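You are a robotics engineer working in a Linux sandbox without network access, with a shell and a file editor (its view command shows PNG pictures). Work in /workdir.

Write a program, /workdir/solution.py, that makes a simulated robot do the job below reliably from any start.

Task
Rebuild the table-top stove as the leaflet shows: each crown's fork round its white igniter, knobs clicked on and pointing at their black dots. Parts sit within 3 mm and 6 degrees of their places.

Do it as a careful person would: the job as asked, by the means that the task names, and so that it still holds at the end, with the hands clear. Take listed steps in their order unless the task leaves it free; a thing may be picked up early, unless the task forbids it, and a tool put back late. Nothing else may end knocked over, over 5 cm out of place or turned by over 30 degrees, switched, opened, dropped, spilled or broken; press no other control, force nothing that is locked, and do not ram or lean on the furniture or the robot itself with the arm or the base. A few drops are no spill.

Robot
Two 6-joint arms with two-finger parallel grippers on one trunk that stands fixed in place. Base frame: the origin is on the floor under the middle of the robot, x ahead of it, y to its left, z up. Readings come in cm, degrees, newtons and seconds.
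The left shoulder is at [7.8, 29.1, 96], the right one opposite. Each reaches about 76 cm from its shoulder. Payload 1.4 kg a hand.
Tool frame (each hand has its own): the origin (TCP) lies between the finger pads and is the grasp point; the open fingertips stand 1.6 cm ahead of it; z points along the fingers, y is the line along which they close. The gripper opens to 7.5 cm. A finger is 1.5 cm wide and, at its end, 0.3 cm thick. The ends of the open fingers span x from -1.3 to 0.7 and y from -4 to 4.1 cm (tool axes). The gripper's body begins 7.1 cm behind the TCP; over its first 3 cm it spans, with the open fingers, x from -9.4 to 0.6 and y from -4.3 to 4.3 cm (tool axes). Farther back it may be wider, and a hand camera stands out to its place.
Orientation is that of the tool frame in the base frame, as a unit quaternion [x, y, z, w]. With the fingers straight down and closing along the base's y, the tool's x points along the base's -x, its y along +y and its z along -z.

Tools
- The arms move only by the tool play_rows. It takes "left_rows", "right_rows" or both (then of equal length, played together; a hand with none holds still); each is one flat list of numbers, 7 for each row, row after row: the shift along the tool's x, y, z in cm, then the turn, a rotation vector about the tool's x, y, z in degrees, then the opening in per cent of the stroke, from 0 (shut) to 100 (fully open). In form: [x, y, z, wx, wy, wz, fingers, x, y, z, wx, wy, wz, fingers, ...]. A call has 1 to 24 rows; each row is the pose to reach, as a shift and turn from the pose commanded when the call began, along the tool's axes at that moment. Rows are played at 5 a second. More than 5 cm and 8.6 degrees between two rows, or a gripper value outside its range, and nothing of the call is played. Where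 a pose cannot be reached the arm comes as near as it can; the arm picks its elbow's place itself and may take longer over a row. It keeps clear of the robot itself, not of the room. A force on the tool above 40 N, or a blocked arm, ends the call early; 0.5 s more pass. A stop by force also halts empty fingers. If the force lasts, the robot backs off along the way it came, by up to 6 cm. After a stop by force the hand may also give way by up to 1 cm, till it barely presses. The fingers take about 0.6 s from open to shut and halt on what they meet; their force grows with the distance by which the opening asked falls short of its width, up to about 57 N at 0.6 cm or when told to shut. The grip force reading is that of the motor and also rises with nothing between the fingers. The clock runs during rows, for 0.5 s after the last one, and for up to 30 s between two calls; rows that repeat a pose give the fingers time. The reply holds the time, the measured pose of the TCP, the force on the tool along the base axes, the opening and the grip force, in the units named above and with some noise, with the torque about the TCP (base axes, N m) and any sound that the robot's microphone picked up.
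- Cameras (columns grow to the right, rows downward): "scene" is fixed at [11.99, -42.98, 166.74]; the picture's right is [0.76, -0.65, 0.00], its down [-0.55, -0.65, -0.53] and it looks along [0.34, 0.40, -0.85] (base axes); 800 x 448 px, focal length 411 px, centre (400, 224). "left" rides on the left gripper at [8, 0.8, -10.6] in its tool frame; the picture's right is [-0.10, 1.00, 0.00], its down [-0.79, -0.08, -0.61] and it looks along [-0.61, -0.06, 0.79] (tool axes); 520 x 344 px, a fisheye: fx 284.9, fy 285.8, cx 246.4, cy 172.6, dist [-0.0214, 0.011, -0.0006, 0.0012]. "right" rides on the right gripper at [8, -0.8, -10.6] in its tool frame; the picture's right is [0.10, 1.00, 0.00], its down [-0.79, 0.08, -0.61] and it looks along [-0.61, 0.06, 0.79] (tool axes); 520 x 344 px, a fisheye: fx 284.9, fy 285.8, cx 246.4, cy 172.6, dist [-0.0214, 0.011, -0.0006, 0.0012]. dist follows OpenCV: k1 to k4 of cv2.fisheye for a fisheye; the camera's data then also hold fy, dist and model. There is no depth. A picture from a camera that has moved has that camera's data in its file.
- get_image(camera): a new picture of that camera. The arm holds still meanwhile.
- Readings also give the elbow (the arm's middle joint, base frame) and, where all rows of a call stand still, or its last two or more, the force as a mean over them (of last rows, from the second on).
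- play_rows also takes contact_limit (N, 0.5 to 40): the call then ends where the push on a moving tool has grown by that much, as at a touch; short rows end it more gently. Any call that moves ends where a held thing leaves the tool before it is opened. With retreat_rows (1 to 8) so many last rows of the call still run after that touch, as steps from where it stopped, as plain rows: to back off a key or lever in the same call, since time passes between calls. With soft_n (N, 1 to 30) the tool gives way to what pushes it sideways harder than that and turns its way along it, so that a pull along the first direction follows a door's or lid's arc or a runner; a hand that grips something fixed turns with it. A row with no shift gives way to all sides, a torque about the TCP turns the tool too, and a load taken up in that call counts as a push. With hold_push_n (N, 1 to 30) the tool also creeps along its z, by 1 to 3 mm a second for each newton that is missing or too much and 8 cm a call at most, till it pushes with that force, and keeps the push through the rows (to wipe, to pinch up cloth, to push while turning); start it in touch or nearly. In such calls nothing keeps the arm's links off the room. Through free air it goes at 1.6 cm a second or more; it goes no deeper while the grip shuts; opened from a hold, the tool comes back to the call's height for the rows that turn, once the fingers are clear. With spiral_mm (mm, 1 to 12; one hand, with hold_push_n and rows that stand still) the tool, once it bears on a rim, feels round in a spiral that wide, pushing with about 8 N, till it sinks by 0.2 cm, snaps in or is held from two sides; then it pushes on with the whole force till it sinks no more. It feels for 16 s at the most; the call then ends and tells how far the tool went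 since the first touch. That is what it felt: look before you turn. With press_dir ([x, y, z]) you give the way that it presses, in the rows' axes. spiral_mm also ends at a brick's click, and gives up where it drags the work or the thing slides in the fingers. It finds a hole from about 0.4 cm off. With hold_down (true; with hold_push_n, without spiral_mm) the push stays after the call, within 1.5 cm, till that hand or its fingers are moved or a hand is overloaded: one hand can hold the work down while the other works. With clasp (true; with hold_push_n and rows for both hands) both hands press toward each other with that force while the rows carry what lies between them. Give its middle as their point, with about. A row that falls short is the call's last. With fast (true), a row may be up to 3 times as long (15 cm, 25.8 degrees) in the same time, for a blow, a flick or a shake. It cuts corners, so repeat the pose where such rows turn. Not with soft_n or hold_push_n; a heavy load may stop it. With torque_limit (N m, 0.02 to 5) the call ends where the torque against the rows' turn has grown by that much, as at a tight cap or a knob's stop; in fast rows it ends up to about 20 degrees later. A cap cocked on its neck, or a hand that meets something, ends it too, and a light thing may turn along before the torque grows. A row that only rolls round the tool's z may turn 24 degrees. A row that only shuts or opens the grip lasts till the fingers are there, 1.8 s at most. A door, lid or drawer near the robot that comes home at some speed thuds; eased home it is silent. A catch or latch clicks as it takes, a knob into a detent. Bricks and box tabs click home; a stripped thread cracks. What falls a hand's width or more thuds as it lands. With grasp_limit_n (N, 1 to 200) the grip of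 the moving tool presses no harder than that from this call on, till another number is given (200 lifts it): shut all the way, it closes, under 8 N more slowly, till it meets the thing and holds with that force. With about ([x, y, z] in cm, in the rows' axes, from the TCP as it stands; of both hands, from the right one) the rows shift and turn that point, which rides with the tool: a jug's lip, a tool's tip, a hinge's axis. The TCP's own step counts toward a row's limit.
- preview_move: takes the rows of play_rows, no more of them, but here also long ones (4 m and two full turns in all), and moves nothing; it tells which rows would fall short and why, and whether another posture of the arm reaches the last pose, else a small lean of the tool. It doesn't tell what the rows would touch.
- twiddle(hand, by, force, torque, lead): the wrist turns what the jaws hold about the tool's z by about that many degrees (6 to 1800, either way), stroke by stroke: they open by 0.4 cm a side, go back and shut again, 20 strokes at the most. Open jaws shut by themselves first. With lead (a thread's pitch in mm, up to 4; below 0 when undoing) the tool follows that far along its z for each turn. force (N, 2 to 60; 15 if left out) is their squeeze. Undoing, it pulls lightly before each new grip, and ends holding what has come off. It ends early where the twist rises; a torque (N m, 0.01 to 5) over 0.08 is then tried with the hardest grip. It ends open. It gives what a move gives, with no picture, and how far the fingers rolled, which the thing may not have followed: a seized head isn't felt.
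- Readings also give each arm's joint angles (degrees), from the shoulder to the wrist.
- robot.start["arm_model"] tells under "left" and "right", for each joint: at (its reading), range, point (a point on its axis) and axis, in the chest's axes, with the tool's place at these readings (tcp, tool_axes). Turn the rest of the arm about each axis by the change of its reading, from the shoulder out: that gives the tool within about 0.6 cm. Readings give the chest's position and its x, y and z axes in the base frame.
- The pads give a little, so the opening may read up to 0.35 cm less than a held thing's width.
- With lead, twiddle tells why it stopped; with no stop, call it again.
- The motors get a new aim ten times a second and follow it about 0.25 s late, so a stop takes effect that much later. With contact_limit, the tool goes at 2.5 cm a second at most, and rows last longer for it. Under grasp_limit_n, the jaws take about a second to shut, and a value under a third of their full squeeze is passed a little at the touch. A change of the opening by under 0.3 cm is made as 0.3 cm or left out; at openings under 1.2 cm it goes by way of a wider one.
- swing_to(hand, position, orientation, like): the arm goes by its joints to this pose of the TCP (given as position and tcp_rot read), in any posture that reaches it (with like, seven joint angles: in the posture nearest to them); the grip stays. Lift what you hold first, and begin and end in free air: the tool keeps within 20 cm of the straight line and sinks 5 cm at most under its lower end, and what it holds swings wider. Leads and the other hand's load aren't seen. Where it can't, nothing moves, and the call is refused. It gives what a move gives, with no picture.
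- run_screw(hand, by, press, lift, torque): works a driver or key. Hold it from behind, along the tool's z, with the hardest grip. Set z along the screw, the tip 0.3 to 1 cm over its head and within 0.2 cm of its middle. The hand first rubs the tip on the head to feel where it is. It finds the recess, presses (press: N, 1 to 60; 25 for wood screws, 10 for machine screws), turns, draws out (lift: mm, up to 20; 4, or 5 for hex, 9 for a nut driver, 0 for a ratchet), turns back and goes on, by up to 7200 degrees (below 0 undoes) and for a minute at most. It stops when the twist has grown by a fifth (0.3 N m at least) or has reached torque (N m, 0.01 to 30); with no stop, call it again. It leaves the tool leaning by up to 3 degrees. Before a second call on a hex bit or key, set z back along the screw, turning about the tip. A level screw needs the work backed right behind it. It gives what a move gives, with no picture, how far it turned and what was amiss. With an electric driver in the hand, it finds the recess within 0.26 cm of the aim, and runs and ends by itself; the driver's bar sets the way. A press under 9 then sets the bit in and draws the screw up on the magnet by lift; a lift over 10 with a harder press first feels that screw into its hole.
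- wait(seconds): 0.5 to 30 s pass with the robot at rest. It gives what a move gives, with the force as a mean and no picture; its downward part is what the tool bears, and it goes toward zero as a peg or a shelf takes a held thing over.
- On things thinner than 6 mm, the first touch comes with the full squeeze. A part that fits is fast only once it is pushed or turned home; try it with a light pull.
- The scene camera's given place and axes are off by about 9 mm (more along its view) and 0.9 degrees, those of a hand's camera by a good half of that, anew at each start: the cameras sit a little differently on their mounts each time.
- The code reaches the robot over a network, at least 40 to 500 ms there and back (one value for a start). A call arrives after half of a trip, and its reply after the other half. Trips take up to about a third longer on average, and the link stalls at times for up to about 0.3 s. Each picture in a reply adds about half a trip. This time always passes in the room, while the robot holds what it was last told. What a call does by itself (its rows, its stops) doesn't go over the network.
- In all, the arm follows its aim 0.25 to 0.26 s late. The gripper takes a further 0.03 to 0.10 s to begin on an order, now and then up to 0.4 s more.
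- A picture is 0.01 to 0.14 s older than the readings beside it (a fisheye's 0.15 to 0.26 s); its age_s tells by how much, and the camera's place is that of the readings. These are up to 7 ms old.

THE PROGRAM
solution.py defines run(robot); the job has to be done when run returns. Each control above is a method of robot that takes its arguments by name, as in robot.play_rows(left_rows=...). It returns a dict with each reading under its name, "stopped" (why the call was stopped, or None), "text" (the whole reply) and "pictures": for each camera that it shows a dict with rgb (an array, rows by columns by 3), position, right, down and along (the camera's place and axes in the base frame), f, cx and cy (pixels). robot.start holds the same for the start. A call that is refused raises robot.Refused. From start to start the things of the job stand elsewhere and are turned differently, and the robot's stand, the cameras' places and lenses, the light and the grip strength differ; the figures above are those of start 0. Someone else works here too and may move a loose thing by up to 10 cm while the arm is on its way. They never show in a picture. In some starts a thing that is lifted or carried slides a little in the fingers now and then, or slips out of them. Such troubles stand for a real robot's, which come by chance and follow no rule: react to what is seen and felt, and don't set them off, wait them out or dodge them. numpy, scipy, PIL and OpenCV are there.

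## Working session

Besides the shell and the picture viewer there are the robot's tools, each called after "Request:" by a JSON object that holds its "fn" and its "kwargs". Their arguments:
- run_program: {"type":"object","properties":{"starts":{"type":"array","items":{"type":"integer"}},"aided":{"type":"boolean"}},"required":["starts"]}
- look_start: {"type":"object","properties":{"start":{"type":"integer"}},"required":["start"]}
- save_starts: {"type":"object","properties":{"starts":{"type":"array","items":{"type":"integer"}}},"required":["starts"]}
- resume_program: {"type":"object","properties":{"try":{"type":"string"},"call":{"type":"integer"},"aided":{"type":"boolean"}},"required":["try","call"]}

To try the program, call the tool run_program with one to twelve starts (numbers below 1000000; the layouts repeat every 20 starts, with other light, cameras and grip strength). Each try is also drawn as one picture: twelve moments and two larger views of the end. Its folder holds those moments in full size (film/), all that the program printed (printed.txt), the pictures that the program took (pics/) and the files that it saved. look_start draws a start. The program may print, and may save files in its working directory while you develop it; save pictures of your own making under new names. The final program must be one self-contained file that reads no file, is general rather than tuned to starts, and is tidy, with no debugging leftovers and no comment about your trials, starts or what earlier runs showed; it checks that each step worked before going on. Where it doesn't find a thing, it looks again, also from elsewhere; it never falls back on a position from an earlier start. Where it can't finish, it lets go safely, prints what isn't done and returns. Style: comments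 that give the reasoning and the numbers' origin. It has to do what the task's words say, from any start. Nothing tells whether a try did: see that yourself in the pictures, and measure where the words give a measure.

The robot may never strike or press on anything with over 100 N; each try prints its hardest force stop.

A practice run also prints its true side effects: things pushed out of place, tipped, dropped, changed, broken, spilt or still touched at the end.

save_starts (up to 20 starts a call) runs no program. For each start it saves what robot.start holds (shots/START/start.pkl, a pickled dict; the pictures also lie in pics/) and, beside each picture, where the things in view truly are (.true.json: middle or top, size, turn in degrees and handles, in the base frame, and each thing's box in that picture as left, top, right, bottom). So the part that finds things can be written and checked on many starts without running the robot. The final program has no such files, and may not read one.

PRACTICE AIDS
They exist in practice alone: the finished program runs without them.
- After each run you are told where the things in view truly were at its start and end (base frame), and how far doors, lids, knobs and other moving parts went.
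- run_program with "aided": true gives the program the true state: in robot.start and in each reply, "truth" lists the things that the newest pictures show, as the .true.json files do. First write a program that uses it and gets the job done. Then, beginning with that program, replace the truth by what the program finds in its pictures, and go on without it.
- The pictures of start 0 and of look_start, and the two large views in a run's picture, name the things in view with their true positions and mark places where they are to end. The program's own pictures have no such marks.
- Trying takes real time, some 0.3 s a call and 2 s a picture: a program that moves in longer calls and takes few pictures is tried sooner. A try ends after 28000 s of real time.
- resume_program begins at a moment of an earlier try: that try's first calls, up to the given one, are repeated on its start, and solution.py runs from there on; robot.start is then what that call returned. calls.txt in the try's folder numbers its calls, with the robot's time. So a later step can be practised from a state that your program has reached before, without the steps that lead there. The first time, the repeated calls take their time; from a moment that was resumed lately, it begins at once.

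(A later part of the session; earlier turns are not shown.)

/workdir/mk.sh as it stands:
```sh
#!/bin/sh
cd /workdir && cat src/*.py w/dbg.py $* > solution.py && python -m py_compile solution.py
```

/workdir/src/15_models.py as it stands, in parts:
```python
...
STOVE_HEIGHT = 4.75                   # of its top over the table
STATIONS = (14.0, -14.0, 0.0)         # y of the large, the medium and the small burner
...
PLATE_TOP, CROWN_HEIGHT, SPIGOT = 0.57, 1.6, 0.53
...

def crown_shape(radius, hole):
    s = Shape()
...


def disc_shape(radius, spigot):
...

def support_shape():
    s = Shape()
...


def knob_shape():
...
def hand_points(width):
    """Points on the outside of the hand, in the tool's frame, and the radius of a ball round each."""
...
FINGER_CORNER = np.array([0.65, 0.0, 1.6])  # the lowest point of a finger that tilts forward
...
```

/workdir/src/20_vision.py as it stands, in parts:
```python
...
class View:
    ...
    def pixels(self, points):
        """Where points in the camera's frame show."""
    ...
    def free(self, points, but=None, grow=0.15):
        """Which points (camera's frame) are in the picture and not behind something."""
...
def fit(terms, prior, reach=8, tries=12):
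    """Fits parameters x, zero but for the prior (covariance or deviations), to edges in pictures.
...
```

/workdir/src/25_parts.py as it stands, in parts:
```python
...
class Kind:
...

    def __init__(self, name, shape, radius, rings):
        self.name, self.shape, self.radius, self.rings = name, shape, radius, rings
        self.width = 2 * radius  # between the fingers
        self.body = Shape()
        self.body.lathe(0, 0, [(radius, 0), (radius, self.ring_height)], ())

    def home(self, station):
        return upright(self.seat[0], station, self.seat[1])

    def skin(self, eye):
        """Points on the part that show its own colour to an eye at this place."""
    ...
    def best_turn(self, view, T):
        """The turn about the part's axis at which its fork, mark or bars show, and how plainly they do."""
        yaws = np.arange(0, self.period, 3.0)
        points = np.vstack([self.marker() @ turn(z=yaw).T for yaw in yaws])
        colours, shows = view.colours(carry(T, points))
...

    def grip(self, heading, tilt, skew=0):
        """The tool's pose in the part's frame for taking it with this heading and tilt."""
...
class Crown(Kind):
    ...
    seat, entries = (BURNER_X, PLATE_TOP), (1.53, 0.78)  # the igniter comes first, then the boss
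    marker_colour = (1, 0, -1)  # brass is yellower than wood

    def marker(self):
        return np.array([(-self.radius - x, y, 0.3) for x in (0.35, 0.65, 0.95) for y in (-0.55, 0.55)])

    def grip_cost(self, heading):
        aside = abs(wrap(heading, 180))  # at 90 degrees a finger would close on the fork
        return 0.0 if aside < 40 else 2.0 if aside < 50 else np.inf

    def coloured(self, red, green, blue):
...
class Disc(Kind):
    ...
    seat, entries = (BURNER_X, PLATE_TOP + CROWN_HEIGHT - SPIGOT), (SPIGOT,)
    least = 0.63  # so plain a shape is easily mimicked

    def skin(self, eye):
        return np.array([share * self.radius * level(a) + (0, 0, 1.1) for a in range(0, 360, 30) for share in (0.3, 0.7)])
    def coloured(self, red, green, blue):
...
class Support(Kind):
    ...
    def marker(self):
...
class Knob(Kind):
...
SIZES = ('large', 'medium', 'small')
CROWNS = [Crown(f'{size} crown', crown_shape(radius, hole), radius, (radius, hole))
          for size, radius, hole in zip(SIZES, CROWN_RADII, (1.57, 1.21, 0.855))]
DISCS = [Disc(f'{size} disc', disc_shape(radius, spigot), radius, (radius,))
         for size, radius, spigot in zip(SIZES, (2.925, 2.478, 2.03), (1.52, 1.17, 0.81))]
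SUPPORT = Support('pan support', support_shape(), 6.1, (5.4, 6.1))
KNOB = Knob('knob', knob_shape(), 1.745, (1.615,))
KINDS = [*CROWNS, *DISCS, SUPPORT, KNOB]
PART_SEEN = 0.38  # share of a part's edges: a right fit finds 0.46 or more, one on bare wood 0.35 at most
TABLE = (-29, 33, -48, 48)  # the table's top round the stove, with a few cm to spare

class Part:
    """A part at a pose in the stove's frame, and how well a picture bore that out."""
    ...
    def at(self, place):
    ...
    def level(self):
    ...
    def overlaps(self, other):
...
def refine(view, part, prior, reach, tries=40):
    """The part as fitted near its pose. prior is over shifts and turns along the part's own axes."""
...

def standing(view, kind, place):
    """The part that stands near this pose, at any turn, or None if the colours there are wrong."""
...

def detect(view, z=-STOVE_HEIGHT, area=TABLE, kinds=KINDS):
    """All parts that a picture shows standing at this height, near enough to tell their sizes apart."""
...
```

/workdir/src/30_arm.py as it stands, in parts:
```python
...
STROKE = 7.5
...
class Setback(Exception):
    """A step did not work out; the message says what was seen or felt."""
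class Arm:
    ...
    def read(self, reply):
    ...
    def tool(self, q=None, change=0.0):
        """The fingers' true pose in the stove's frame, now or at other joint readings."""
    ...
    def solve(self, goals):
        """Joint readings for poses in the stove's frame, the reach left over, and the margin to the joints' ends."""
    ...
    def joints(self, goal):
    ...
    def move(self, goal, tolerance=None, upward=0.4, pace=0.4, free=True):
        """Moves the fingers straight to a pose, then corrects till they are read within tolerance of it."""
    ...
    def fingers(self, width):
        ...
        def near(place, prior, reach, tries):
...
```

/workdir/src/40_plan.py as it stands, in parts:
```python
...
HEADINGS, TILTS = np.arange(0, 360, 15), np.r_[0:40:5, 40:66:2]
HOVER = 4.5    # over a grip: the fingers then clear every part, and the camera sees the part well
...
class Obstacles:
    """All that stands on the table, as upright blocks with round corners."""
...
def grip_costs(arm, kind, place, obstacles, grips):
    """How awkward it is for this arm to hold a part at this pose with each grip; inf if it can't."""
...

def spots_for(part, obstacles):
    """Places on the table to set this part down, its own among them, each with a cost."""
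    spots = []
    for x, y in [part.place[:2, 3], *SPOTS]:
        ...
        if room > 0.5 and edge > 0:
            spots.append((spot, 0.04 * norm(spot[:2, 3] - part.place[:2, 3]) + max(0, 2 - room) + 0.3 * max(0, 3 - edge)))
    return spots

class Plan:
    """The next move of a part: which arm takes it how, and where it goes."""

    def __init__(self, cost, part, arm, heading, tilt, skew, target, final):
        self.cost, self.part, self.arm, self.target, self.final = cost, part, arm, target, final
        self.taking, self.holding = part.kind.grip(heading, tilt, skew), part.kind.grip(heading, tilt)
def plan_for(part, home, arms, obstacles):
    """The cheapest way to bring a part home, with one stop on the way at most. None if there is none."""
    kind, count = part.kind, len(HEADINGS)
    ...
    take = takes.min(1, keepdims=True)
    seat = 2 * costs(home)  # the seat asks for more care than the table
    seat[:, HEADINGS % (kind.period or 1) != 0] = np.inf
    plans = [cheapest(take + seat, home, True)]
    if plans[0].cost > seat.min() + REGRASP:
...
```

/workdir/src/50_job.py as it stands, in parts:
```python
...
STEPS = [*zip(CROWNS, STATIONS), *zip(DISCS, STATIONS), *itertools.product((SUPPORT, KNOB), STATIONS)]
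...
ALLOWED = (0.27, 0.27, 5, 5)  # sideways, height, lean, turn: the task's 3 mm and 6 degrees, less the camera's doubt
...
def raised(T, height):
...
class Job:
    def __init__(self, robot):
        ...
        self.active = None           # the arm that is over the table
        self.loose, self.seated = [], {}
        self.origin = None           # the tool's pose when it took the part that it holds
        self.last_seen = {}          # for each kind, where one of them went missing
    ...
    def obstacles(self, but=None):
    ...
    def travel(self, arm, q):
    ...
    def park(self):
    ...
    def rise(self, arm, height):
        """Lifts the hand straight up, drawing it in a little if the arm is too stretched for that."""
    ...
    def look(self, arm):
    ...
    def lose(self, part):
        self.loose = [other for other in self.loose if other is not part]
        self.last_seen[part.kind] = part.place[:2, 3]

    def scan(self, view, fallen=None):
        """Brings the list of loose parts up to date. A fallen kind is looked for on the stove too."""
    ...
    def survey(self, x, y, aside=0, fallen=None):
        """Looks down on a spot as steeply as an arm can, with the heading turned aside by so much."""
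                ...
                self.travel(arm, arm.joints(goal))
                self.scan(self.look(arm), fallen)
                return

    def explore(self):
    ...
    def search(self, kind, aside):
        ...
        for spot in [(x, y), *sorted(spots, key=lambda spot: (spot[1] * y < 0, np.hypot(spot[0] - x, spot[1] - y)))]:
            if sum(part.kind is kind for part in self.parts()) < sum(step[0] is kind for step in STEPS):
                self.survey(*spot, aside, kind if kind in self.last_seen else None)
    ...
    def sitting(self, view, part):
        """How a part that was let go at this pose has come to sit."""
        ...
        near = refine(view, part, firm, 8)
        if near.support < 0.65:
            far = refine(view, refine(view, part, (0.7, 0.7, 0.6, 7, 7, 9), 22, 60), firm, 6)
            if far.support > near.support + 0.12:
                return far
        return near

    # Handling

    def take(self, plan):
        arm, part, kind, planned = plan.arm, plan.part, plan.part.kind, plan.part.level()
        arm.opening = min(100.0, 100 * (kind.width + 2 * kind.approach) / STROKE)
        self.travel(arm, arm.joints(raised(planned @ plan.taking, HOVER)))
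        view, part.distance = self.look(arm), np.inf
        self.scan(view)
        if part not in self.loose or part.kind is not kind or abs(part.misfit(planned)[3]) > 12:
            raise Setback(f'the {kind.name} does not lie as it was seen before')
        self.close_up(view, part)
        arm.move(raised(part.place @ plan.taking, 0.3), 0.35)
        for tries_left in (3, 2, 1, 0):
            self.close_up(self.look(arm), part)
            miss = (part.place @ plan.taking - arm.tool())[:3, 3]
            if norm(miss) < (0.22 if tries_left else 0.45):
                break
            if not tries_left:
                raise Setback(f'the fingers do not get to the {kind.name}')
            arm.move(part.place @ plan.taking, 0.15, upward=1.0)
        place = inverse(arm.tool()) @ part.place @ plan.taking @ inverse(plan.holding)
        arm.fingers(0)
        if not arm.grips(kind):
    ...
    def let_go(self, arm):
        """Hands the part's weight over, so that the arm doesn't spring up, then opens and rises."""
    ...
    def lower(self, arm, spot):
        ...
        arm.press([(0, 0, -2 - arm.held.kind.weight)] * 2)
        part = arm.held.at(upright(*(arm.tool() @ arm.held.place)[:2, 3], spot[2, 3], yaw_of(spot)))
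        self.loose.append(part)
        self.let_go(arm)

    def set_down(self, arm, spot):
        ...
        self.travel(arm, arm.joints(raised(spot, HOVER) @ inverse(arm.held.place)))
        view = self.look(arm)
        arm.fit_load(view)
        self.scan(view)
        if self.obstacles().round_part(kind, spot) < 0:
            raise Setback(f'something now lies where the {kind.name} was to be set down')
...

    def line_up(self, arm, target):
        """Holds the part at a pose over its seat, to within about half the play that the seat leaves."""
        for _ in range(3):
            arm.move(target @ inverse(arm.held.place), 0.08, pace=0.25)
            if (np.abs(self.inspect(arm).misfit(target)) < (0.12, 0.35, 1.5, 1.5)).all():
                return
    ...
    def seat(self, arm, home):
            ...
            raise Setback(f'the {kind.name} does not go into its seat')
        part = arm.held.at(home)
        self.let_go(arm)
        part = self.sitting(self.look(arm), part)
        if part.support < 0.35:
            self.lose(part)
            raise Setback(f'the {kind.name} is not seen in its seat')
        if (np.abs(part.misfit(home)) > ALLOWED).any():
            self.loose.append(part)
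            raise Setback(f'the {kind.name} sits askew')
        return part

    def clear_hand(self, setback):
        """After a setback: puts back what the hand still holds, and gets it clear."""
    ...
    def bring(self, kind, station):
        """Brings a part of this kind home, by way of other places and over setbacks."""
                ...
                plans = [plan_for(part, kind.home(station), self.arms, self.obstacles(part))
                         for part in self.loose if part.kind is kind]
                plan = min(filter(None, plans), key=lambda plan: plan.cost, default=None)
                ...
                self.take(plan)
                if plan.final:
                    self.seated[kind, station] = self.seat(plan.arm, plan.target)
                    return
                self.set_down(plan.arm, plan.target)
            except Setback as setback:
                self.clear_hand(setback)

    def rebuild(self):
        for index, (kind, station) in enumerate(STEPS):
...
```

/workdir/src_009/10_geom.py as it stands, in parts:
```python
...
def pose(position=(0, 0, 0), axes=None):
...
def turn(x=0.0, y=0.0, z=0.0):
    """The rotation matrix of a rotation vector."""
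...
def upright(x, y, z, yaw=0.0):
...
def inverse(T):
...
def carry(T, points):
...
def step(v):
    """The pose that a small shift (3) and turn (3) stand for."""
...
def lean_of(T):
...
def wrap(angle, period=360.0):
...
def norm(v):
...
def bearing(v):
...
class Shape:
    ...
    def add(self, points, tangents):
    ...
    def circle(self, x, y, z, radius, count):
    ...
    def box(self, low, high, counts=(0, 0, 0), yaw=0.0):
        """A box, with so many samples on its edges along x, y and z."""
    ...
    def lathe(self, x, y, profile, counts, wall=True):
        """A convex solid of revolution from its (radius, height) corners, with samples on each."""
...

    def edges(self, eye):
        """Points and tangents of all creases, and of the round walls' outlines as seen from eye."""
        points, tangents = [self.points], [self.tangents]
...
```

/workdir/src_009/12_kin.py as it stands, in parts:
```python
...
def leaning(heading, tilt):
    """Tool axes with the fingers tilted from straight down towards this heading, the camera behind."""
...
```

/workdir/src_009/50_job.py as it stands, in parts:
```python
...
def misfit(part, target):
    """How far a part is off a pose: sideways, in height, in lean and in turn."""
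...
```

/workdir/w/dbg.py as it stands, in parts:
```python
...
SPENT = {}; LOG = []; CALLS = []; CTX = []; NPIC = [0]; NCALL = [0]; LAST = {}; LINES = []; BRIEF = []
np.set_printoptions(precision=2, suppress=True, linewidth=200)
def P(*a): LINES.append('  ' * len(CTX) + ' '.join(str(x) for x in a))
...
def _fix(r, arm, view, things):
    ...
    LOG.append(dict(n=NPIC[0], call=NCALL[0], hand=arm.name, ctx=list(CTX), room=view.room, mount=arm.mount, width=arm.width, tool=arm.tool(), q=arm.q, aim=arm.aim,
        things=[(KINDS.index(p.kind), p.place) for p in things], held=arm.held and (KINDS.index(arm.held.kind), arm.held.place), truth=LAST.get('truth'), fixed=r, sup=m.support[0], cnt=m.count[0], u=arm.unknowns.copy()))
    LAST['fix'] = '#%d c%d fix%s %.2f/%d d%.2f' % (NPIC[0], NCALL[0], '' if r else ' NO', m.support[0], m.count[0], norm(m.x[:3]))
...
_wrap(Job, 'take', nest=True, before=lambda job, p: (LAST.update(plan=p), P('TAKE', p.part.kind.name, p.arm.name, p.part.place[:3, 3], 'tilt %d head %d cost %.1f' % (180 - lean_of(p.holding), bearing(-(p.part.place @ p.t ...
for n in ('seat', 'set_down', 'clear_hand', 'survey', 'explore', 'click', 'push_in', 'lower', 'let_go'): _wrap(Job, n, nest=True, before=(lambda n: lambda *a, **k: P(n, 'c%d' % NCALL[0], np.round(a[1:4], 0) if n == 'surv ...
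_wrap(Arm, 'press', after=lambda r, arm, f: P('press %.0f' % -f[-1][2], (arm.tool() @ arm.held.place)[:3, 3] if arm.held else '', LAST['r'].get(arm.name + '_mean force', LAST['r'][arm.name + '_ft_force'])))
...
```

```bash
cd /workdir/w && cat > t46.py <<'EOF'
# spigot evidence on discs
from t42 import *
SP=dict(zip(DISCS,(1.52,1.17,0.81)))
def spig(kind):
    s=Shape(); r=SP[kind]; s.lathe(0,0,[(r,0.67),(r,1.1),(r-0.1,1.2)],(24,0,36)); return s
def rim(kind):
    s=Shape(); r=kind.radius; s.lathe(0,0,[(r,0.2),(r,0.67)],(48,48)); return s
for r in sys.argv[1:]:
    run,L,pics=load(r)
    for e in L['log']:
        if e['held'] or 'found' not in e: continue
        for k,p in e['found']:
            kind=KINDS[k]
            if kind not in DISCS: continue
            v=dressed(e,pics,[t for t in things_of(e) if norm(t.place[:3,3]-p[:3,3])>1.5 or t.kind is not kind])
            T=v.room@p
            if norm(T[:3,3])>45 or v.free(carry(T,kind.shape.points)).mean()<0.6: continue
            up=fit([(v,kind.shape,lambda x:T@step(x))],(0.3,0.3,0.2,1,1,0.01),6,16)
            T=T@step(up.x)@pose((0,0,0.33))
            m=fit([(v,rim(kind),lambda x:T@step(x)),(v,spig(kind),lambda x:T@step(x))],(0.15,0.15,0.15,2,2,0.01),5,16)
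            eye=inverse(T)[:3,3]
            print(r,e['n'],kind.name[:3],p[:3,3].round(1),'d %.0f el %.0f up %.2f rim %.2f spig %.2f/%d'%(norm(eye),np.degrees(np.arcsin(eye[2]/norm(eye))),up.support[0],*m.support,m.count[1]))
EOF
python t46.py 016_start8 016_start12 016_start16 016_start17 016_start19 016_start4 > t46.out; python t46.py 013_start1/ >> t46.out 2>&1; wc -l t46.out; sort -k14 -t' ' t46.out >/dev/null; awk '{split($NF,a,"/"); if (a[1]>0.25) print}' t46.out; awk '{split($NF,a,"/"); h[int(a[1]*10)]++} END{for(k in h) print k,h[k]}' t46.out | sort
```

```text
130 t46.out
016_start8 58 med [-21.1 -36.   -4.5] d 15 el 23 up 0.68 rim 0.70 spig 0.30/57
016_start8 60 med [-12.2 -38.4  -4.8] d 29 el 68 up 0.85 rim 0.86 spig 0.74/56
016_start8 61 med [-12.2 -38.6  -5. ] d 17 el 38 up 0.90 rim 0.89 spig 0.45/57
016_start8 62 med [-12.2 -38.6  -5. ] d 15 el 24 up 0.82 rim 0.78 spig 0.57/57
016_start8 63 med [-12.2 -38.5  -5. ] d 15 el 24 up 0.80 rim 0.77 spig 0.61/57
016_start8 64 med [-12.1 -38.6  -5. ] d 15 el 25 up 0.82 rim 0.80 spig 0.57/57
016_start8 65 med [-12.2 -38.6  -5. ] d 15 el 24 up 0.80 rim 0.78 spig 0.61/57
016_start8 72 sma [ -6.2 -35.8  -4.6] d 16 el 30 up 0.79 rim 0.79 spig 0.28/58
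016_start19 57 med [-15.6 -36.9  -4.6] d 14 el 24 up 0.69 rim 0.68 spig 0.30/57
016_start19 64 sma [ -0.8 -28.5  -4.8] d 14 el 11 up 0.58 rim 0.59 spig 0.30/57
016_start19 65 sma [ -0.8 -28.5  -4.8] d 14 el 10 up 0.59 rim 0.60 spig 0.48/57
016_start4 34 sma [ -1.2 -35.7  -4.8] d 41 el 42 up 0.65 rim 0.65 spig 0.26/35
Traceback (most recent call last):
  File "/workdir/w/t46.py", line 9, in <module>
    run,L,pics=load(r)
               ~~~~^^^
  File "/workdir/w/ov.py", line 6, in load
    L=pickle.load(open(run+'/log.pkl','rb'))
                  ~~~~^^^^^^^^^^^^^^^^^^^^^
0 68
1 42
2 10
3 3
4 2
5 2
6 2
7 1
```

```bash
cd /workdir/w && python t46.py 013_start1 2>&1 | awk '$2>=80' | head -40; cat > t47.py <<'EOF'
from t42 import *
import t46
ims=[]
for r,n in (('016_start8',60),('016_start8',61),('016_start8',63),('016_start8',71)):
    run,L,pics=load(r); e=[e for e in L['log'] if e['n']==n][-1]
    k,p=[f for f in e['found'] if KINDS[f[0]] is DISCS[1]][0]; kind=KINDS[k]
    v=dressed(e,pics,[]); T=v.room@p
    up=fit([(v,kind.shape,lambda x:T@step(x))],(0.3,0.3,0.2,1,1,0.01),6,16); T=T@step(up.x)@pose((0,0,0.33))
    a,b=t46.rim(kind),t46.spig(kind)
    m=fit([(v,a,lambda x:T@step(x)),(v,b,lambda x:T@step(x))],(0.15,0.15,0.15,2,2,0.01),5,16); T=T@step(m.x)
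    print(n,(inverse(v.room)@T)[:3,3],lean_of(inverse(v.room)@T),m.support)
    u=np.round(v.pixels(carry(T,(0,0,0.6)))); v.image=np.clip(v.image*2,0,255)
    im=draw(v,[(a,T),(b,T)],6,(u[0]-60,u[1]-40,u[0]+60,u[1]+40)); ims.append(np.pad(im[::-1,::-1],((0,480-im.shape[0]),(0,720-im.shape[1]),(0,0))))
cv2.imwrite('a.png',np.vstack([np.hstack(ims[:2]),np.hstack(ims[2:])]))
EOF
python t47.py
```

```text
013_start1 80 med [-17.7 -28.1  -4.8] d 17 el 44 up 0.82 rim 0.83 spig 0.09/57
013_start1 81 med [-17.7 -28.1  -4.7] d 14 el 31 up 0.74 rim 0.75 spig 0.18/57
013_start1 82 sma [ -0.8 -32.4  -4.7] d 31 el 55 up 0.86 rim 0.86 spig 0.11/58
013_start1 83 sma [ -0.8 -32.4  -4.8] d 31 el 51 up 0.90 rim 0.89 spig 0.09/58
013_start1 84 sma [ -0.8 -32.5  -4.8] d 32 el 58 up 0.86 rim 0.85 spig 0.08/58
013_start1 84 med [ -4.9 -24.4  -4.8] d 31 el 60 up 0.76 rim 0.75 spig 0.59/57
013_start1 85 med [ -4.7 -24.3  -5.2] d 17 el 41 up 0.83 rim 0.79 spig 0.65/57
013_start1 86 med [ -4.7 -24.4  -5.2] d 14 el 27 up 0.67 rim 0.62 spig 0.61/57
013_start1 87 med [ -4.7 -24.2  -5.1] d 14 el 27 up 0.67 rim 0.63 spig 0.63/57
013_start1 88 med [ -4.7 -24.2  -5.1] d 14 el 27 up 0.70 rim 0.65 spig 0.64/57
013_start1 89 med [ -4.7 -24.2  -5.3] d 14 el 27 up 0.66 rim 0.62 spig 0.63/57
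013_start1 90 med [ -4.7 -24.1  -5.2] d 16 el 34 up 0.78 rim 0.75 spig 0.61/56
013_start1 91 med [ -4.6 -24.1  -5.2] d 14 el 22 up 0.65 rim 0.61 spig 0.51/57
013_start1 92 med [ -4.6 -24.1  -5.2] d 14 el 22 up 0.65 rim 0.65 spig 0.51/57
013_start1 93 med [ -4.7 -24.   -5.2] d 14 el 23 up 0.67 rim 0.65 spig 0.53/57
013_start1 94 med [ -4.7 -24.   -5.2] d 14 el 22 up 0.66 rim 0.60 spig 0.50/57
013_start1 95 med [ -4.8 -24.   -5.2] d 16 el 34 up 0.77 rim 0.74 spig 0.65/57
013_start1 96 med [ -4.7 -24.1  -5.2] d 14 el 23 up 0.64 rim 0.64 spig 0.57/57
013_start1 97 med [ -4.7 -24.1  -5.2] d 14 el 23 up 0.66 rim 0.67 spig 0.58/57
013_start1 98 med [ -4.7 -24.1  -5.1] d 14 el 22 up 0.62 rim 0.65 spig 0.56/57
013_start1 99 med [ -4.7 -24.1  -5.2] d 14 el 22 up 0.64 rim 0.64 spig 0.60/57
013_start1 100 med [ -4.8 -24.   -5.2] d 16 el 31 up 0.77 rim 0.72 spig 0.59/56
013_start1 101 med [ -4.7 -24.   -5.2] d 14 el 22 up 0.62 rim 0.59 spig 0.57/57
013_start1 102 med [ -4.7 -24.   -5.2] d 14 el 22 up 0.65 rim 0.62 spig 0.59/57
013_start1 103 med [ -4.7 -24.1  -5.2] d 14 el 22 up 0.64 rim 0.62 spig 0.56/57
013_start1 104 med [ -4.7 -24.1  -5.2] d 14 el 22 up 0.64 rim 0.62 spig 0.56/57
013_start1 105 med [ -4.7 -24.1  -5.2] d 16 el 31 up 0.81 rim 0.77 spig 0.58/57
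013_start1 106 med [ -4.7 -24.2  -5.1] d 14 el 22 up 0.64 rim 0.65 spig 0.58/57
013_start1 107 med [ -4.7 -24.2  -5.2] d 14 el 22 up 0.67 rim 0.65 spig 0.56/57
013_start1 108 med [ -4.7 -24.1  -5.2] d 14 el 22 up 0.65 rim 0.64 spig 0.53/57
013_start1 109 med [ -4.7 -24.2  -5.1] d 14 el 22 up 0.65 rim 0.66 spig 0.56/57
013_start1 110 med [ -4.7 -24.1  -5.2] d 17 el 38 up 0.82 rim 0.79 spig 0.67/57
013_start1 111 med [ -4.8 -24.   -5.2] d 14 el 28 up 0.71 rim 0.64 spig 0.57/57
013_start1 112 med [ -4.6 -24.1  -5.3] d 14 el 28 up 0.70 rim 0.64 spig 0.59/57
013_start1 113 med [ -4.7 -24.1  -5.2] d 14 el 27 up 0.67 rim 0.63 spig 0.62/57
013_start1 114 med [ -4.7 -24.   -5.2] d 14 el 27 up 0.66 rim 0.61 spig 0.60/57
013_start1 115 med [ -4.8 -24.1  -5.2] d 16 el 31 up 0.75 rim 0.72 spig 0.58/57
013_start1 116 med [ -4.7 -24.1  -5.1] d 14 el 23 up 0.67 rim 0.68 spig 0.59/57
013_start1 117 med [ -4.7 -24.   -5.2] d 14 el 23 up 0.66 rim 0.66 spig 0.59/57
013_start1 118 med [ -4.7 -24.   -5.2] d 14 el 23 up 0.68 rim 0.67 spig 0.56/57
60 [-12.13 -38.46  -4.6 ] 0.8027535362144225 [0.86 0.74]
61 [-12.21 -38.57  -4.63] 0.6695912776411185 [0.89 0.45]
63 [-12.17 -38.55  -4.67] 0.9273301653193136 [0.77 0.61]
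71 [  3.22 -14.04   2.11] 0.19731519208125917 [0.66 0.37]
```

View /workdir/w/a.png

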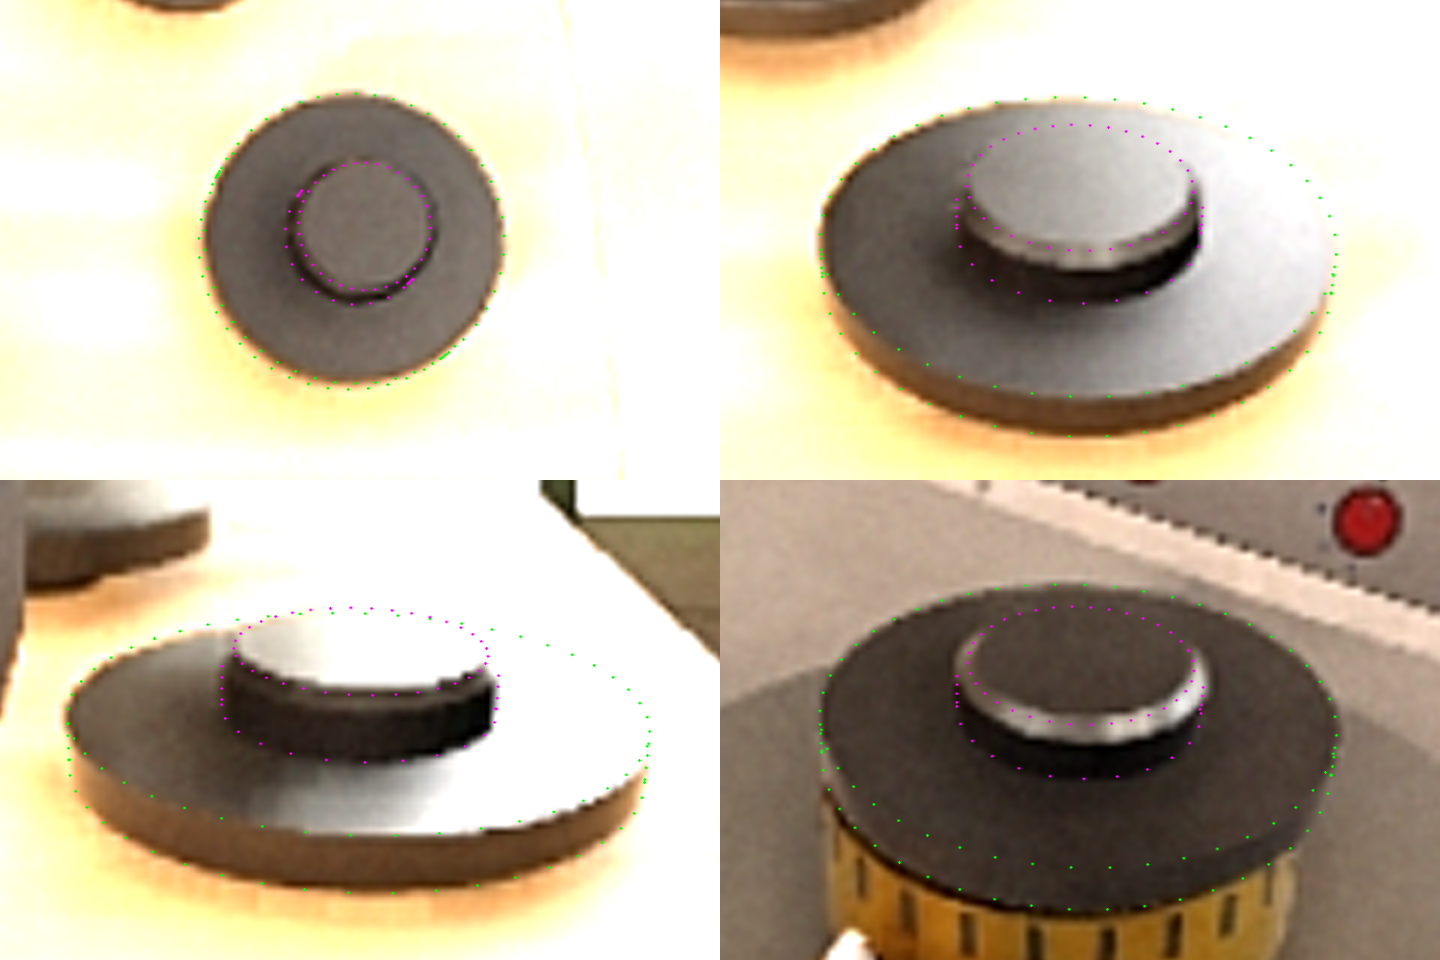

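```bash
cd /workdir && cp -r src src_016 && python - <<'EOF'
def sub(p,a,b,n=1):
    s=open(p).read(); assert s.count(a)>=1,(p,a); assert n==0 or s.count(a)==n,(p,a,s.count(a)); open(p,'w').write(s.replace(a,b))
p='src/10_geom.py'
s=open(p).read().rstrip('\n')+'''


class Posed:
    """A shape that lies at another pose in its frame."""

    def __init__(self, shape, T):
        self.shape, self.T, self.back = shape, T, inverse(T)
        self.points = carry(T, shape.points)

    def edges(self, eye):
        points, tangents = self.shape.edges(carry(self.back, eye))
        return carry(self.T, points), tangents @ self.T[:3, :3].T

    def hides(self, eye, points, grow):
        return self.shape.hides(carry(self.back, eye), carry(self.back, points), grow)
'''
open(p,'w').write(s)
p='src/15_models.py'
a=open(p).read(); i=a.index('def crown_shape'); j=a.index('def support_shape')
a=a[:i]+'''def crown_shapes(radius, hole):
    """The whole crown, and the edges of its fork alone."""
    s = Shape()
    for y in (-0.735, 0.365):
        s.box((-radius - 1.19, y, 0), (-radius + 0.1, y + 0.37, 0.42), (5, 2, 2))
    fork = s.so_far()
    s.lathe(0, 0, [(radius, 0), (radius, CROWN_HEIGHT - 0.01)], (48, 48))
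    for z in (0, CROWN_HEIGHT - 0.01):
        s.circle(0, 0, z, hole, 32)
    return s, fork


def disc_shapes(radius, spigot):
    """The whole disc, and the edges of the spigot under it alone."""
    s = Shape()
    s.lathe(0, 0, [(spigot, 0.13), (spigot, SPIGOT), (spigot - 0.1, 0)], (24, 24, 0))
    token = s.so_far()
    s.circle(0, 0, 0, spigot - 0.1, 36)
    s.lathe(0, 0, [(radius, SPIGOT), (radius, 1.0), (0.7 * radius, 1.1), (0.1, 1.2)], (48, 48))
    return s, token


'''+a[j:]
open(p,'w').write(a)
sub('src/10_geom.py','''    def edges(self, eye):
        """Points and tangents of all''','''    def so_far(self):
        """The edges given so far, which the solids still to come will hide as well."""
        edges = copy.copy(self)
        edges.walls = list(self.walls)
        return edges

    def edges(self, eye):
        """Points and tangents of all''')
p='src/25_parts.py'
sub(p,'''    def __init__(self, name, shape, radius, rings):
        self.name, self.shape, self.radius, self.rings = name, shape, radius, rings
''','''    def __init__(self, name, radius, rings, shape, token=None):
        self.name, self.radius, self.rings, self.shape = name, radius, rings, shape
        self.token = token       # the edges that tell which way up it lies
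        self.proper = self       # the same kind the right way up
        self.rest = np.eye(4)    # how the part lies in its frame
''')
sub(p,'''        self.body.lathe(0, 0, [(radius, 0), (radius, self.ring_height)], ())
''','''        self.body.lathe(0, 0, [(radius, 0), (radius, self.ring_height)], ())
        if token:
            other = self.overturned = copy.copy(self)
            other.name, other.rest = f'overturned {name}', pose((0, 0, self.height), turn(x=180))
            other.shape, other.token = Posed(shape, other.rest), Posed(token, other.rest)
''')
sub(p,"points = np.vstack([self.marker() @ turn(z=yaw).T for yaw in yaws])","points = np.vstack([carry(upright(0, 0, 0, yaw) @ self.rest, self.marker()) for yaw in yaws])")
sub(p,'''        aside = abs(wrap(heading, 180))  # at 90 degrees a finger would close on the fork
''','''        # At 90 degrees a finger would close on the fork. To be tipped over, it needs the fork towards the hand.
        aside = abs(wrap(heading, 180 if self.proper is self else 360))
''')
sub(p,'''    marker_colour = (1, 0, -1)  # brass is yellower than wood
''','''    marker_colour = (1, 0, -1)  # brass is yellower than wood
    tipping = 120               # it balances on its edge at 105 to 112 degrees
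''')
sub(p,'''    least = 0.63  # so plain a shape is easily mimicked
''','''    least = 0.63   # so plain a shape is easily mimicked
    tipping = 106  # it balances on its edge at 95 degrees
''')
sub(p,"Crown(f'{size} crown', crown_shape(radius, hole), radius, (radius, hole))","Crown(f'{size} crown', radius, (radius, hole), *crown_shapes(radius, hole))")
sub(p,"Disc(f'{size} disc', disc_shape(radius, spigot), radius, (radius,))","Disc(f'{size} disc', radius, (radius,), *disc_shapes(radius, spigot))")
sub(p,"Support('pan support', support_shape(), 6.1, (5.4, 6.1))","Support('pan support', 6.1, (5.4, 6.1), support_shape())")
sub(p,"Knob('knob', knob_shape(), 1.745, (1.615,))","Knob('knob', 1.745, (1.615,), knob_shape())")
a=open(p).read(); i=a.index('def standing('); j=a.index('def detect(')
a=a[:i]+'''def aligned(view, part):
    """The part as fitted at the turn at which its marker shows."""
    if part.kind.period:
        yaw, plain = part.kind.best_turn(view, view.room @ part.place)
        part = refine(view, part.at(part.place @ upright(0, 0, 0, yaw)), (0.2, 0.2, 0.1, 0.3, 0.3, 2), 4, 12)
        part.turn_seen = plain > 0.08
    return part


def token_support(view, part):
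    T = view.room @ part.place
    match = fit([(view, shape, lambda x: T @ step(x)) for shape in (part.shape, part.kind.token)], (0.1,) * 3 + (1,) * 3, 3, 4)
    return match.support[1] * min(1, match.count[1] / 20)


def standing(view, kind, place):
    """The part that stands near this pose, at any turn and either way up, or None if the colours there are wrong."""
    tint = kind.tint(view, view.room @ place)
    if tint is None or not kind.coloured(*tint):
        return None
    prior = (0.4, 0.4, 0.1, 0.3, 0.3, 0.01)
    part = aligned(view, refine(view, Part(kind, place), prior, 6, 16))
    if kind.token and part.support > PART_SEEN:
        other = aligned(view, refine(view, Part(kind.overturned, upright(*part.place[:2, 3], place[2, 3])), prior, 8, 16))
        if token_support(view, other) > max(TOKEN_SEEN, token_support(view, part) + 0.1):
            return other
    return part


'''+a[j:]
a=a.replace("TABLE = (-29,","TOKEN_SEEN = 0.5  # share of a spigot's or fork's edges that shows a part to be overturned\nTABLE = (-29,")
open(p,'w').write(a)
EOF
cat >> w/core.py <<'EOF'
KINDS=KINDS+[k.overturned for k in KINDS[:6]]; _K=KINDS[:8]
_detect=detect
def detect(view,z=-STOVE_HEIGHT,area=TABLE,kinds=_K): return _detect(view,z,area,kinds)
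EOF
sed -i 's/KINDS.index(/ALLK.index(/g; s/^np.set_printoptions/ALLK = KINDS + [k.overturned for k in KINDS[:6]]\nnp.set_printoptions/' w/dbg.py
cd w && cat > t48.py <<'EOF'
# token evidence on loose discs and crowns
from t42 import *
for r in sys.argv[1:]:
    run,L,pics=load(r)
    for e in L['log']:
        if e['held'] or 'found' not in e: continue
        for k,p in e['found']:
            kind=KINDS[k].proper
            if not kind.token or p[2,3]>-2: continue
            v=dressed(e,pics,[t for t in things_of(e) if t.place[2,3]>-2])
            T=v.room@p
            if norm(T[:3,3])>48 or v.free(carry(T,kind.shape.points)).mean()<0.6: continue
            place=upright(*p[:2,3],-STOVE_HEIGHT); prior = (0.4, 0.4, 0.1, 0.3, 0.3, 0.01)
            part = aligned(v, refine(v, Part(kind, place), prior, 6, 16))
            other = aligned(v, refine(v, Part(kind.overturned, upright(*part.place[:2, 3], place[2, 3])), prior, 8, 16))
            eye=inverse(T)[:3,3]
            print(r,e['n'],kind.name,'%.0f,%.0f'%tuple(p[:2,3]),'d %.0f el %.0f sup %.2f %.2f token %.2f %.2f'%(norm(eye),np.degrees(np.arcsin(eye[2]/norm(eye))),part.support,other.support,token_support(v,part),token_support(v,other)))
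EOF
(python t48.py 016_start8 016_start12 016_start16 016_start17 016_start13 016_start14 > t48a.out &  python t48.py 013_start1 016_start19 016_start4 016_start1 016_start6 016_start15 016_start18 > t48b.out; wait); cat t48a.out t48b.out > t48.out; for k in disc crown; do echo $k; grep $k t48.out | awk '{h[int($NF*10)]++} END{for(k in h) print k,h[k]}' | sort | tr '\n' ';'; done; echo; grep disc t48.out | awk '$NF>0.3' | grep -v "013_start1 \(9\|1..\)"; grep crown t48.out | awk '$NF>0.4 && $NF>$(NF-1)'
```

```text
disc
0 130;1 114;2 23;3 4;4 1;5 4;6 14;7 29;8 1;crown
0 1;1 10;2 94;3 135;4 85;5 23;6 3;
016_start8 58 medium disc -21,-36 d 15 el 25 sup 0.65 0.27 token 0.00 0.33
016_start8 60 medium disc -12,-38 d 29 el 69 sup 0.83 0.75 token 0.00 0.59
016_start8 61 medium disc -12,-39 d 17 el 39 sup 0.84 0.69 token 0.00 0.69
016_start8 62 medium disc -12,-39 d 15 el 25 sup 0.76 0.66 token 0.00 0.65
016_start8 63 medium disc -12,-39 d 15 el 25 sup 0.74 0.68 token 0.00 0.68
016_start8 64 medium disc -12,-39 d 15 el 25 sup 0.76 0.67 token 0.00 0.65
016_start8 65 medium disc -12,-39 d 15 el 25 sup 0.74 0.69 token 0.00 0.70
016_start17 66 small disc -24,-32 d 16 el 37 sup 0.40 0.34 token 0.00 0.40
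016_start17 68 small disc -24,-32 d 16 el 37 sup 0.46 0.28 token 0.00 0.33
013_start1 84 medium disc -5,-24 d 31 el 60 sup 0.73 0.66 token 0.00 0.52
013_start1 85 medium disc -5,-24 d 17 el 41 sup 0.69 0.73 token 0.00 0.73
013_start1 86 medium disc -5,-24 d 15 el 28 sup 0.39 0.62 token 0.00 0.72
013_start1 87 medium disc -5,-24 d 15 el 28 sup 0.38 0.63 token 0.00 0.74
013_start1 88 medium disc -5,-24 d 15 el 28 sup 0.40 0.65 token 0.00 0.76
013_start1 89 medium disc -5,-24 d 15 el 28 sup 0.42 0.64 token 0.00 0.77
016_start19 6 large crown -17,10 d 42 el 68 sup 0.73 0.74 token 0.52 0.55
016_start18 11 small crown -17,-7 d 29 el 17 sup 0.54 0.55 token 0.24 0.44
```

```bash
cd /workdir && python - <<'EOF'
def sub(p,a,b,n=1):
    s=open(p).read(); assert s.count(a)>=1,(p,a); assert n==0 or s.count(a)==n,(p,a,s.count(a)); open(p,'w').write(s.replace(a,b))
p='src/40_plan.py'
sub(p,'''def spots_for(part, obstacles):
    """Places on the table to set this part down, its own among them, each with a cost."""
''','''def spots_for(part, obstacles, wanted=2.0):
    """Places on the table to set this part down, its own among them, each with a cost. wanted is the room round it."""
''')
sub(p,"max(0, 2 - room) + 0.3 * max(0, 3 - edge)))","max(0, wanted - room) + 0.3 * max(0, 1.5 * wanted - edge) ** 1.5))")
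sub(p,'''class Plan:
''','''def tippings(part, arm, obstacles, tilts):
    """Where to let go of an overturned part, pitched past its edge, so that it falls on its foot.

    Gives the cost and the tool's pose for each of these tilts of the grip.
    """
    kind, (points, radii) = part.kind, hand_points(part.kind.width)

    def release(heading, tilt):
        axes = leaning(heading, tilt - kind.tipping)
        # As low as the back of the hand allows; the part falls towards the hand, by most of its radius.
        height = max(kind.radius + 0.6, 1.3 - ((points - FINGER_CORNER) @ axes[2] - radii).min())
        return pose((0, 0, height) - 0.7 * kind.radius * level(heading) - axes @ FINGER_CORNER, axes)

    releases = np.array([[release(heading, tilt) for tilt in tilts] for heading in HEADINGS])
    spots = spots_for(part, obstacles, 5.0) or [(part.level(), np.inf)]
    costs = np.vstack([grip_costs(arm, kind, spot, obstacles, releases) + cost for spot, cost in spots])
    return costs.min(0), np.vstack([spot @ releases for spot, _ in spots])[costs.argmin(0), np.arange(len(tilts))]


class Plan:
''')
sub(p,'''    """The cheapest way to bring a part home, with one stop on the way at most. None if there is none."""''','''    """The cheapest way to bring a part home, or else onto its foot, with one stop on the way at most. Or None."""''')
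sub(p,'''    seat = 2 * costs(home)  # the seat asks for more care than the table
    seat[:, HEADINGS % (kind.period or 1) != 0] = np.inf
''','''    if kind.proper is kind:
        seat = 2 * costs(home)  # the seat asks for more care than the table
        seat[:, HEADINGS % (kind.period or 1) != 0] = np.inf
    else:
        seat = np.array([tippings(part, arm, obstacles, TILTS)[0] for arm in arms])[:, None, None]
''')
sub(p,"self.cost, self.part, self.arm, self.target, self.final = cost, part, arm, target, final","self.cost, self.part, self.arm, self.tilt, self.target, self.final = cost, part, arm, tilt, target, final")
p='src/50_job.py'
sub(p,"self.last_seen[part.kind] = part.place[:2, 3]","self.last_seen[part.kind.proper] = part.place[:2, 3]")
sub(p,"if sum(part.kind is kind for part in self.parts())","if sum(part.kind.proper is kind for part in self.parts())")
sub(p,"for part in self.loose if part.kind is kind]","for part in self.loose if part.kind.proper is kind]")
sub(p,'''                if plan.final:
                    self.seated[kind, station] = self.seat(plan.arm, plan.target)
                    return
                self.set_down(plan.arm, plan.target)
''','''                if not plan.final:
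                    self.set_down(plan.arm, plan.target)
                elif plan.part.kind is not kind:
                    self.tip_over(plan.arm, plan.part, plan.tilt)
                else:
                    self.seated[kind, station] = self.seat(plan.arm, plan.target)
                    return
''')
sub(p,'''    def line_up(self''','''    def tip_over(self, arm, part, tilt):
        """Stands an overturned part on its edge, leaning past the upright, and lets it drop onto its foot."""
        (cost,), (tool,) = tippings(part, arm, self.obstacles(), [tilt])
        if not np.isfinite(cost):
            raise Setback(f'there is no room to tip the {part.kind.name}')
        self.travel(arm, arm.joints(raised(tool, HOVER)))
        self.scan(self.look(arm))
        arm.move(tool, 0.3, upward=1.0, pace=0.25)
        self.lose(arm.held.at(arm.tool() @ arm.held.place))
        arm.held = None
        arm.fingers(STROKE)
        self.rise(arm, HOVER)

    def line_up(self''')
# review
sub(p,'''        if near.support < 0.65:
            far = refine(view, refine(view, part, (0.7, 0.7, 0.6, 7, 7, 9), 22, 60), firm, 6)
            if far.support > near.support + 0.12:
                return far
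        return near
''','''        if near.support < 0.65:
            rough = refine(view, part, (0.7, 0.7, 0.6, 7, 7, 9), 22, 60)
            far = max((refine(view, guess, firm, 6) for guess in (rough, aligned(view, near))), key=lambda fitted: fitted.support)
            if far.support > near.support + 0.12:
                return far
        return near

    def approve(self, view, part, home):
        """Gives the part if a picture shows it sitting in its place. If it sits askew, it counts as loose again."""
        part = self.sitting(view, part.at(home))
        if part.support < 0.35:
            self.lose(part)
            raise Setback(f'the {part.kind.name} is not seen in its seat')
        if (np.abs(part.misfit(home)) > ALLOWED).any():
            self.loose.append(part)
            raise Setback(f'the {part.kind.name} sits askew')
        return part

    def review(self):
        """Looks once more at the topmost parts of each station, as later work may have shifted them."""
        for station in sorted(STATIONS, key=lambda y: -y * self.active.side if self.active else y):
            steps = [step for step in STEPS if step in self.seated and step[1] == station]
            view = self.survey(0, station) if steps else None
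            for step in [step for step in steps if step[0] is not KNOB][-1:] + [step for step in steps if step[0] is KNOB]:
                if view:
                    part = self.seated.pop(step)
                    self.seated[step] = self.approve(view, part, step[0].home(station))
''')
sub(p,'''                self.scan(self.look(arm), fallen)
                return
''','''                view = self.look(arm)
                self.scan(view, fallen)
                return view
''')
sub(p,'''        part = arm.held.at(home)
        self.let_go(arm)
        part = self.sitting(self.look(arm), part)
        if part.support < 0.35:
            self.lose(part)
            raise Setback(f'the {kind.name} is not seen in its seat')
        if (np.abs(part.misfit(home)) > ALLOWED).any():
            self.loose.append(part)
            raise Setback(f'the {kind.name} sits askew')
        return part
''','''        part = arm.held
        self.let_go(arm)
        return self.approve(self.look(arm), part, home)
''')
s=open(p).read(); i=s.index('    def rebuild(self):'); j=s.index('        for _ in range(3):\n            try:\n                self.park()')
s=s[:i]+'''    def complete(self, steps):
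        """Does those of these steps that are still open. Tells whether a second look bears them all out."""
        for index, (kind, station) in enumerate(steps):
            # A burner is built from the bottom up, so nothing goes over a part that is missing.
            ready = kind is KNOB or all(step in self.seated for step in steps[:index] if step[1] == station)
            if ready and (kind, station) not in self.seated and (kind, station) not in self.given_up:
                self.bring(kind, station)
                if (kind, station) not in self.seated:
                    self.given_up.add((kind, station))
        try:
            self.review()
        except Setback as setback:
            self.clear_hand(setback)
            return False
        return True

    def rebuild(self):
        for count in (3, 6, 9, 12):
            any(self.complete(STEPS[:count]) for _ in range(4))
'''+s[j:]
s=s.replace("        self.loose, self.seated = [], {}\n","        self.loose, self.seated, self.given_up = [], {}, set()\n")
open(p,'w').write(s)
EOF
sed -i "s/for n in ('seat', 'set_down',/for n in ('review', 'tip_over', 'seat', 'set_down',/" w/dbg.py
sed -i "s/LOG\[-1\].update(found=\[(ALLK.index(r.kind), r.place)\], home=part.place)/LOG[-1].update(found=[(ALLK.index(r.kind), r.place)] + (LOG[-1]['found'] if 'home' in LOG[-1] else []), home=part.place)/" w/dbg.py
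cat > w/x_resume.py <<'EOF'

# ---- resume helper ----
def fresh(robot):
    robot = Spy(robot); start = dict(robot.wait(seconds=0.5)); NPIC[0] -= 2
    start['pictures'] = {n: robot.get_image(camera=n)['pictures'][n] for n in ('left', 'right')}; NPIC[0] += 2
    robot.start = start
    return robot
def _run(robot):
    robot = fresh(robot._r)
    job = Job(robot)
    for kind, station in STEPS[:DONE]: job.seated[kind, station] = Part(kind, kind.home(station))
    ACTION(job)
EOF
cat > w/x1.py <<'EOF'
DONE = 4
def ACTION(job):
    job.complete(STEPS[:5])
EOF
cd w && cat > t49.py <<'EOF'
from t42 import *
import time
run,L,pics=load('016_start8'); e=[e for e in L['log'] if e['n']==61][-1]; eL=[x for x in L['log'] if x['hand']=='left'][-1]
arms=[fake_arm(eL),fake_arm(e)]
parts=things_of(e)
for kind in (DISCS[1],DISCS[2],DISCS[0],CROWNS[0],CROWNS[2]):
  for xy,yaw in (((-12.2,-38.5),0),((-4.7,-24.3),180),((-17,0),90),((15,25),0)):
    p=Part(kind.overturned,upright(*xy,-4.75,yaw)); others=[q for q in parts if not q.overlaps(p)]; ob=Obstacles(others); t=time.time()
    plan=plan_for(p,kind.home(14),arms,ob)
    if not plan: print(kind.name,xy,None); continue
    (c,),(tool,)=tippings(p,plan.arm,ob,[plan.tilt])
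    print(kind.name,xy,'%.1fs'%(time.time()-t),plan.arm.name,'cost %.1f'%plan.cost,'tilt',plan.tilt,'final' if plan.final else plan.target[:2,3],'| tip %.1f'%c,carry(tool,FINGER_CORNER),'head %.0f'%bearing(-tool[:3,0]),plan.arm.solve(tool)[0].round())
EOF
python t49.py
```

```text
medium disc (-12.2, -38.5) 1.2s right cost 13.6 tilt 48 final | tip 10.8 [-11.55 -28.32   0.53] head -105 [-25.  60.  89.  44.  32.  73.]
medium disc (-4.7, -24.3) 1.1s right cost 21.4 tilt 10 [-17.  -4.] | tip inf [-21.73 -20.     7.97] head -180 [ 10. 107.  13. 154.  79.  -1.]
medium disc (-17, 0) 1.2s left cost 13.3 tilt 52 final | tip 10.1 [-16.13  13.5   -0.32] head -120 [ 47.  68.  70.  67. 140. -66.]
medium disc (15, 25) None
small disc (-12.2, -38.5) 1.2s right cost 13.1 tilt 48 final | tip 10.4 [-11.63 -28.63   0.53] head -105 [-25.  60.  88.  45.  32.  72.]
small disc (-4.7, -24.3) 1.2s right cost 19.0 tilt 50 final | tip 12.0 [-16.    -5.     0.11] head 135 [ 55.  66.  75.  53. 144. -71.]
small disc (-17, 0) 1.2s left cost 12.6 tilt 52 final | tip 9.3 [-16.29  13.23  -0.32] head -120 [ 47.  68.  69.  68. 140. -65.]
small disc (15, 25) None
large disc (-12.2, -38.5) 1.1s right cost 14.0 tilt 48 final | tip 11.3 [-11.47 -28.02   0.53] head -105 [-24.  60.  89.  43.  32.  74.]
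large disc (-4.7, -24.3) 1.1s right cost 22.2 tilt 10 [-17.  -4.] | tip inf [-22.05 -20.     7.97] head -180 [ 10. 108.  13. 154.  79.  -1.]
large disc (-17, 0) 1.1s left cost 14.1 tilt 52 final | tip 10.9 [-15.98  13.77  -0.32] head -120 [ 47.  68.  70.  66. 140. -67.]
large disc (15, 25) None
large crown (-12.2, -38.5) 0.7s right cost 27.0 tilt 48 final | tip 25.0 [-11.49 -28.11   3.4 ] head -105 [-25.  66.  81.  59.  20.  61.]
large crown (-4.7, -24.3) None
large crown (-17, 0) 0.8s right cost 31.4 tilt 52 final | tip 24.6 [-15.62  -5.38   2.61] head 135 [ 56.  71.  69.  64. 155. -63.]
large crown (15, 25) None
small crown (-12.2, -38.5) 1.0s right cost 26.1 tilt 48 final | tip 24.1 [-11.66 -28.72   3.4 ] head -105 [-26.  67.  80.  62.  20.  59.]
small crown (-4.7, -24.3) None
small crown (-17, 0) 1.0s right cost 29.8 tilt 52 final | tip 23.1 [-16.06  -4.94   2.61] head 135 [ 56.  72.  67.  66. 154. -61.]
small crown (15, 25) None
```

```bash
cd /workdir && ./mk.sh w/x_resume.py w/x1.py && sed -n 264,270p runs/016_start8/calls.txt
```

```text
264 408.6 s play_rows
265 410.7 s play_rows
266 412.5 s play_rows
267 413.8 s play_rows
268 415.5 s play_rows
269 416.5 s swing_to
270 418.7 s play_rows
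```

Request:
{"fn": "resume_program", "kwargs": {"try": "016_start8", "call": 268, "aided": true}}

```text
start 8: the program ran to its end; ended at 573 s after 95 calls; force stops 0; side effects: none; picture: runs/017_start8/film.png
truly, at the start (base frame, cm): table-top stove middle [60.0, -1.0, 77.4], turned -90.0 degrees; large burner crown middle [42.2, 11.0, 74.8], turned 135.0 degrees; large burner disc middle [48.8, -27.8, 74.6], turned -85.0 degrees; pan support middle [63.3, 31.8, 76.1], turned -135.0 degrees; small burner crown middle [41.3, -8.8, 74.8], turned -53.0 degrees; small burner disc middle [54.0, -36.7, 74.6], turned 24.0 degrees; pan support middle [66.3, -33.0, 76.1], turned -160.0 degrees; medium burner crown middle [41.8, -1.5, 74.8], turned 90.0 degrees; medium burner disc middle [39.0, -37.0, 74.6], turned -133.0 degrees; pan support middle [44.7, 33.8, 76.1], turned 92.0 degrees; red stove knob middle [41.4, 20.9, 75.2], turned -16.0 degrees; red stove knob middle [40.1, -15.6, 75.2], turned -105.0 degrees; red stove knob middle [40.6, -26.5, 75.2], turned -67.0 degrees
truly, at the end (base frame, cm): table-top stove middle [60.0, -1.0, 77.4], turned -90.0 degrees; large burner crown middle [62.4, 13.0, 80.2], turned -90.0 degrees; large burner disc middle [63.1, 13.0, 81.0], turned -114.0 degrees; pan support middle [63.3, 31.8, 76.1], turned -135.0 degrees; small burner crown middle [62.4, -1.0, 80.2], turned -89.0 degrees; small burner disc middle [54.0, -36.7, 74.6], turned 24.0 degrees; pan support middle [66.3, -33.0, 76.1], turned -160.0 degrees; medium burner crown middle [62.4, -15.0, 80.2], turned -90.0 degrees; medium burner disc middle [63.0, -15.0, 81.0], turned 175.0 degrees; pan support middle [44.7, 33.8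, 76.1], turned 92.0 degrees; red stove knob middle [41.4, 20.9, 75.2], turned -16.0 degrees; red stove knob middle [40.1, -15.6, 75.2], turned -105.0 degrees; red stove knob middle [40.6, -26.5, 75.2], turned -67.0 degrees; leaflet middle [83.2, 0.1, 87.3], turned -90.0 degrees

calls 95 pics 27 robot time 572.8 real 185
```

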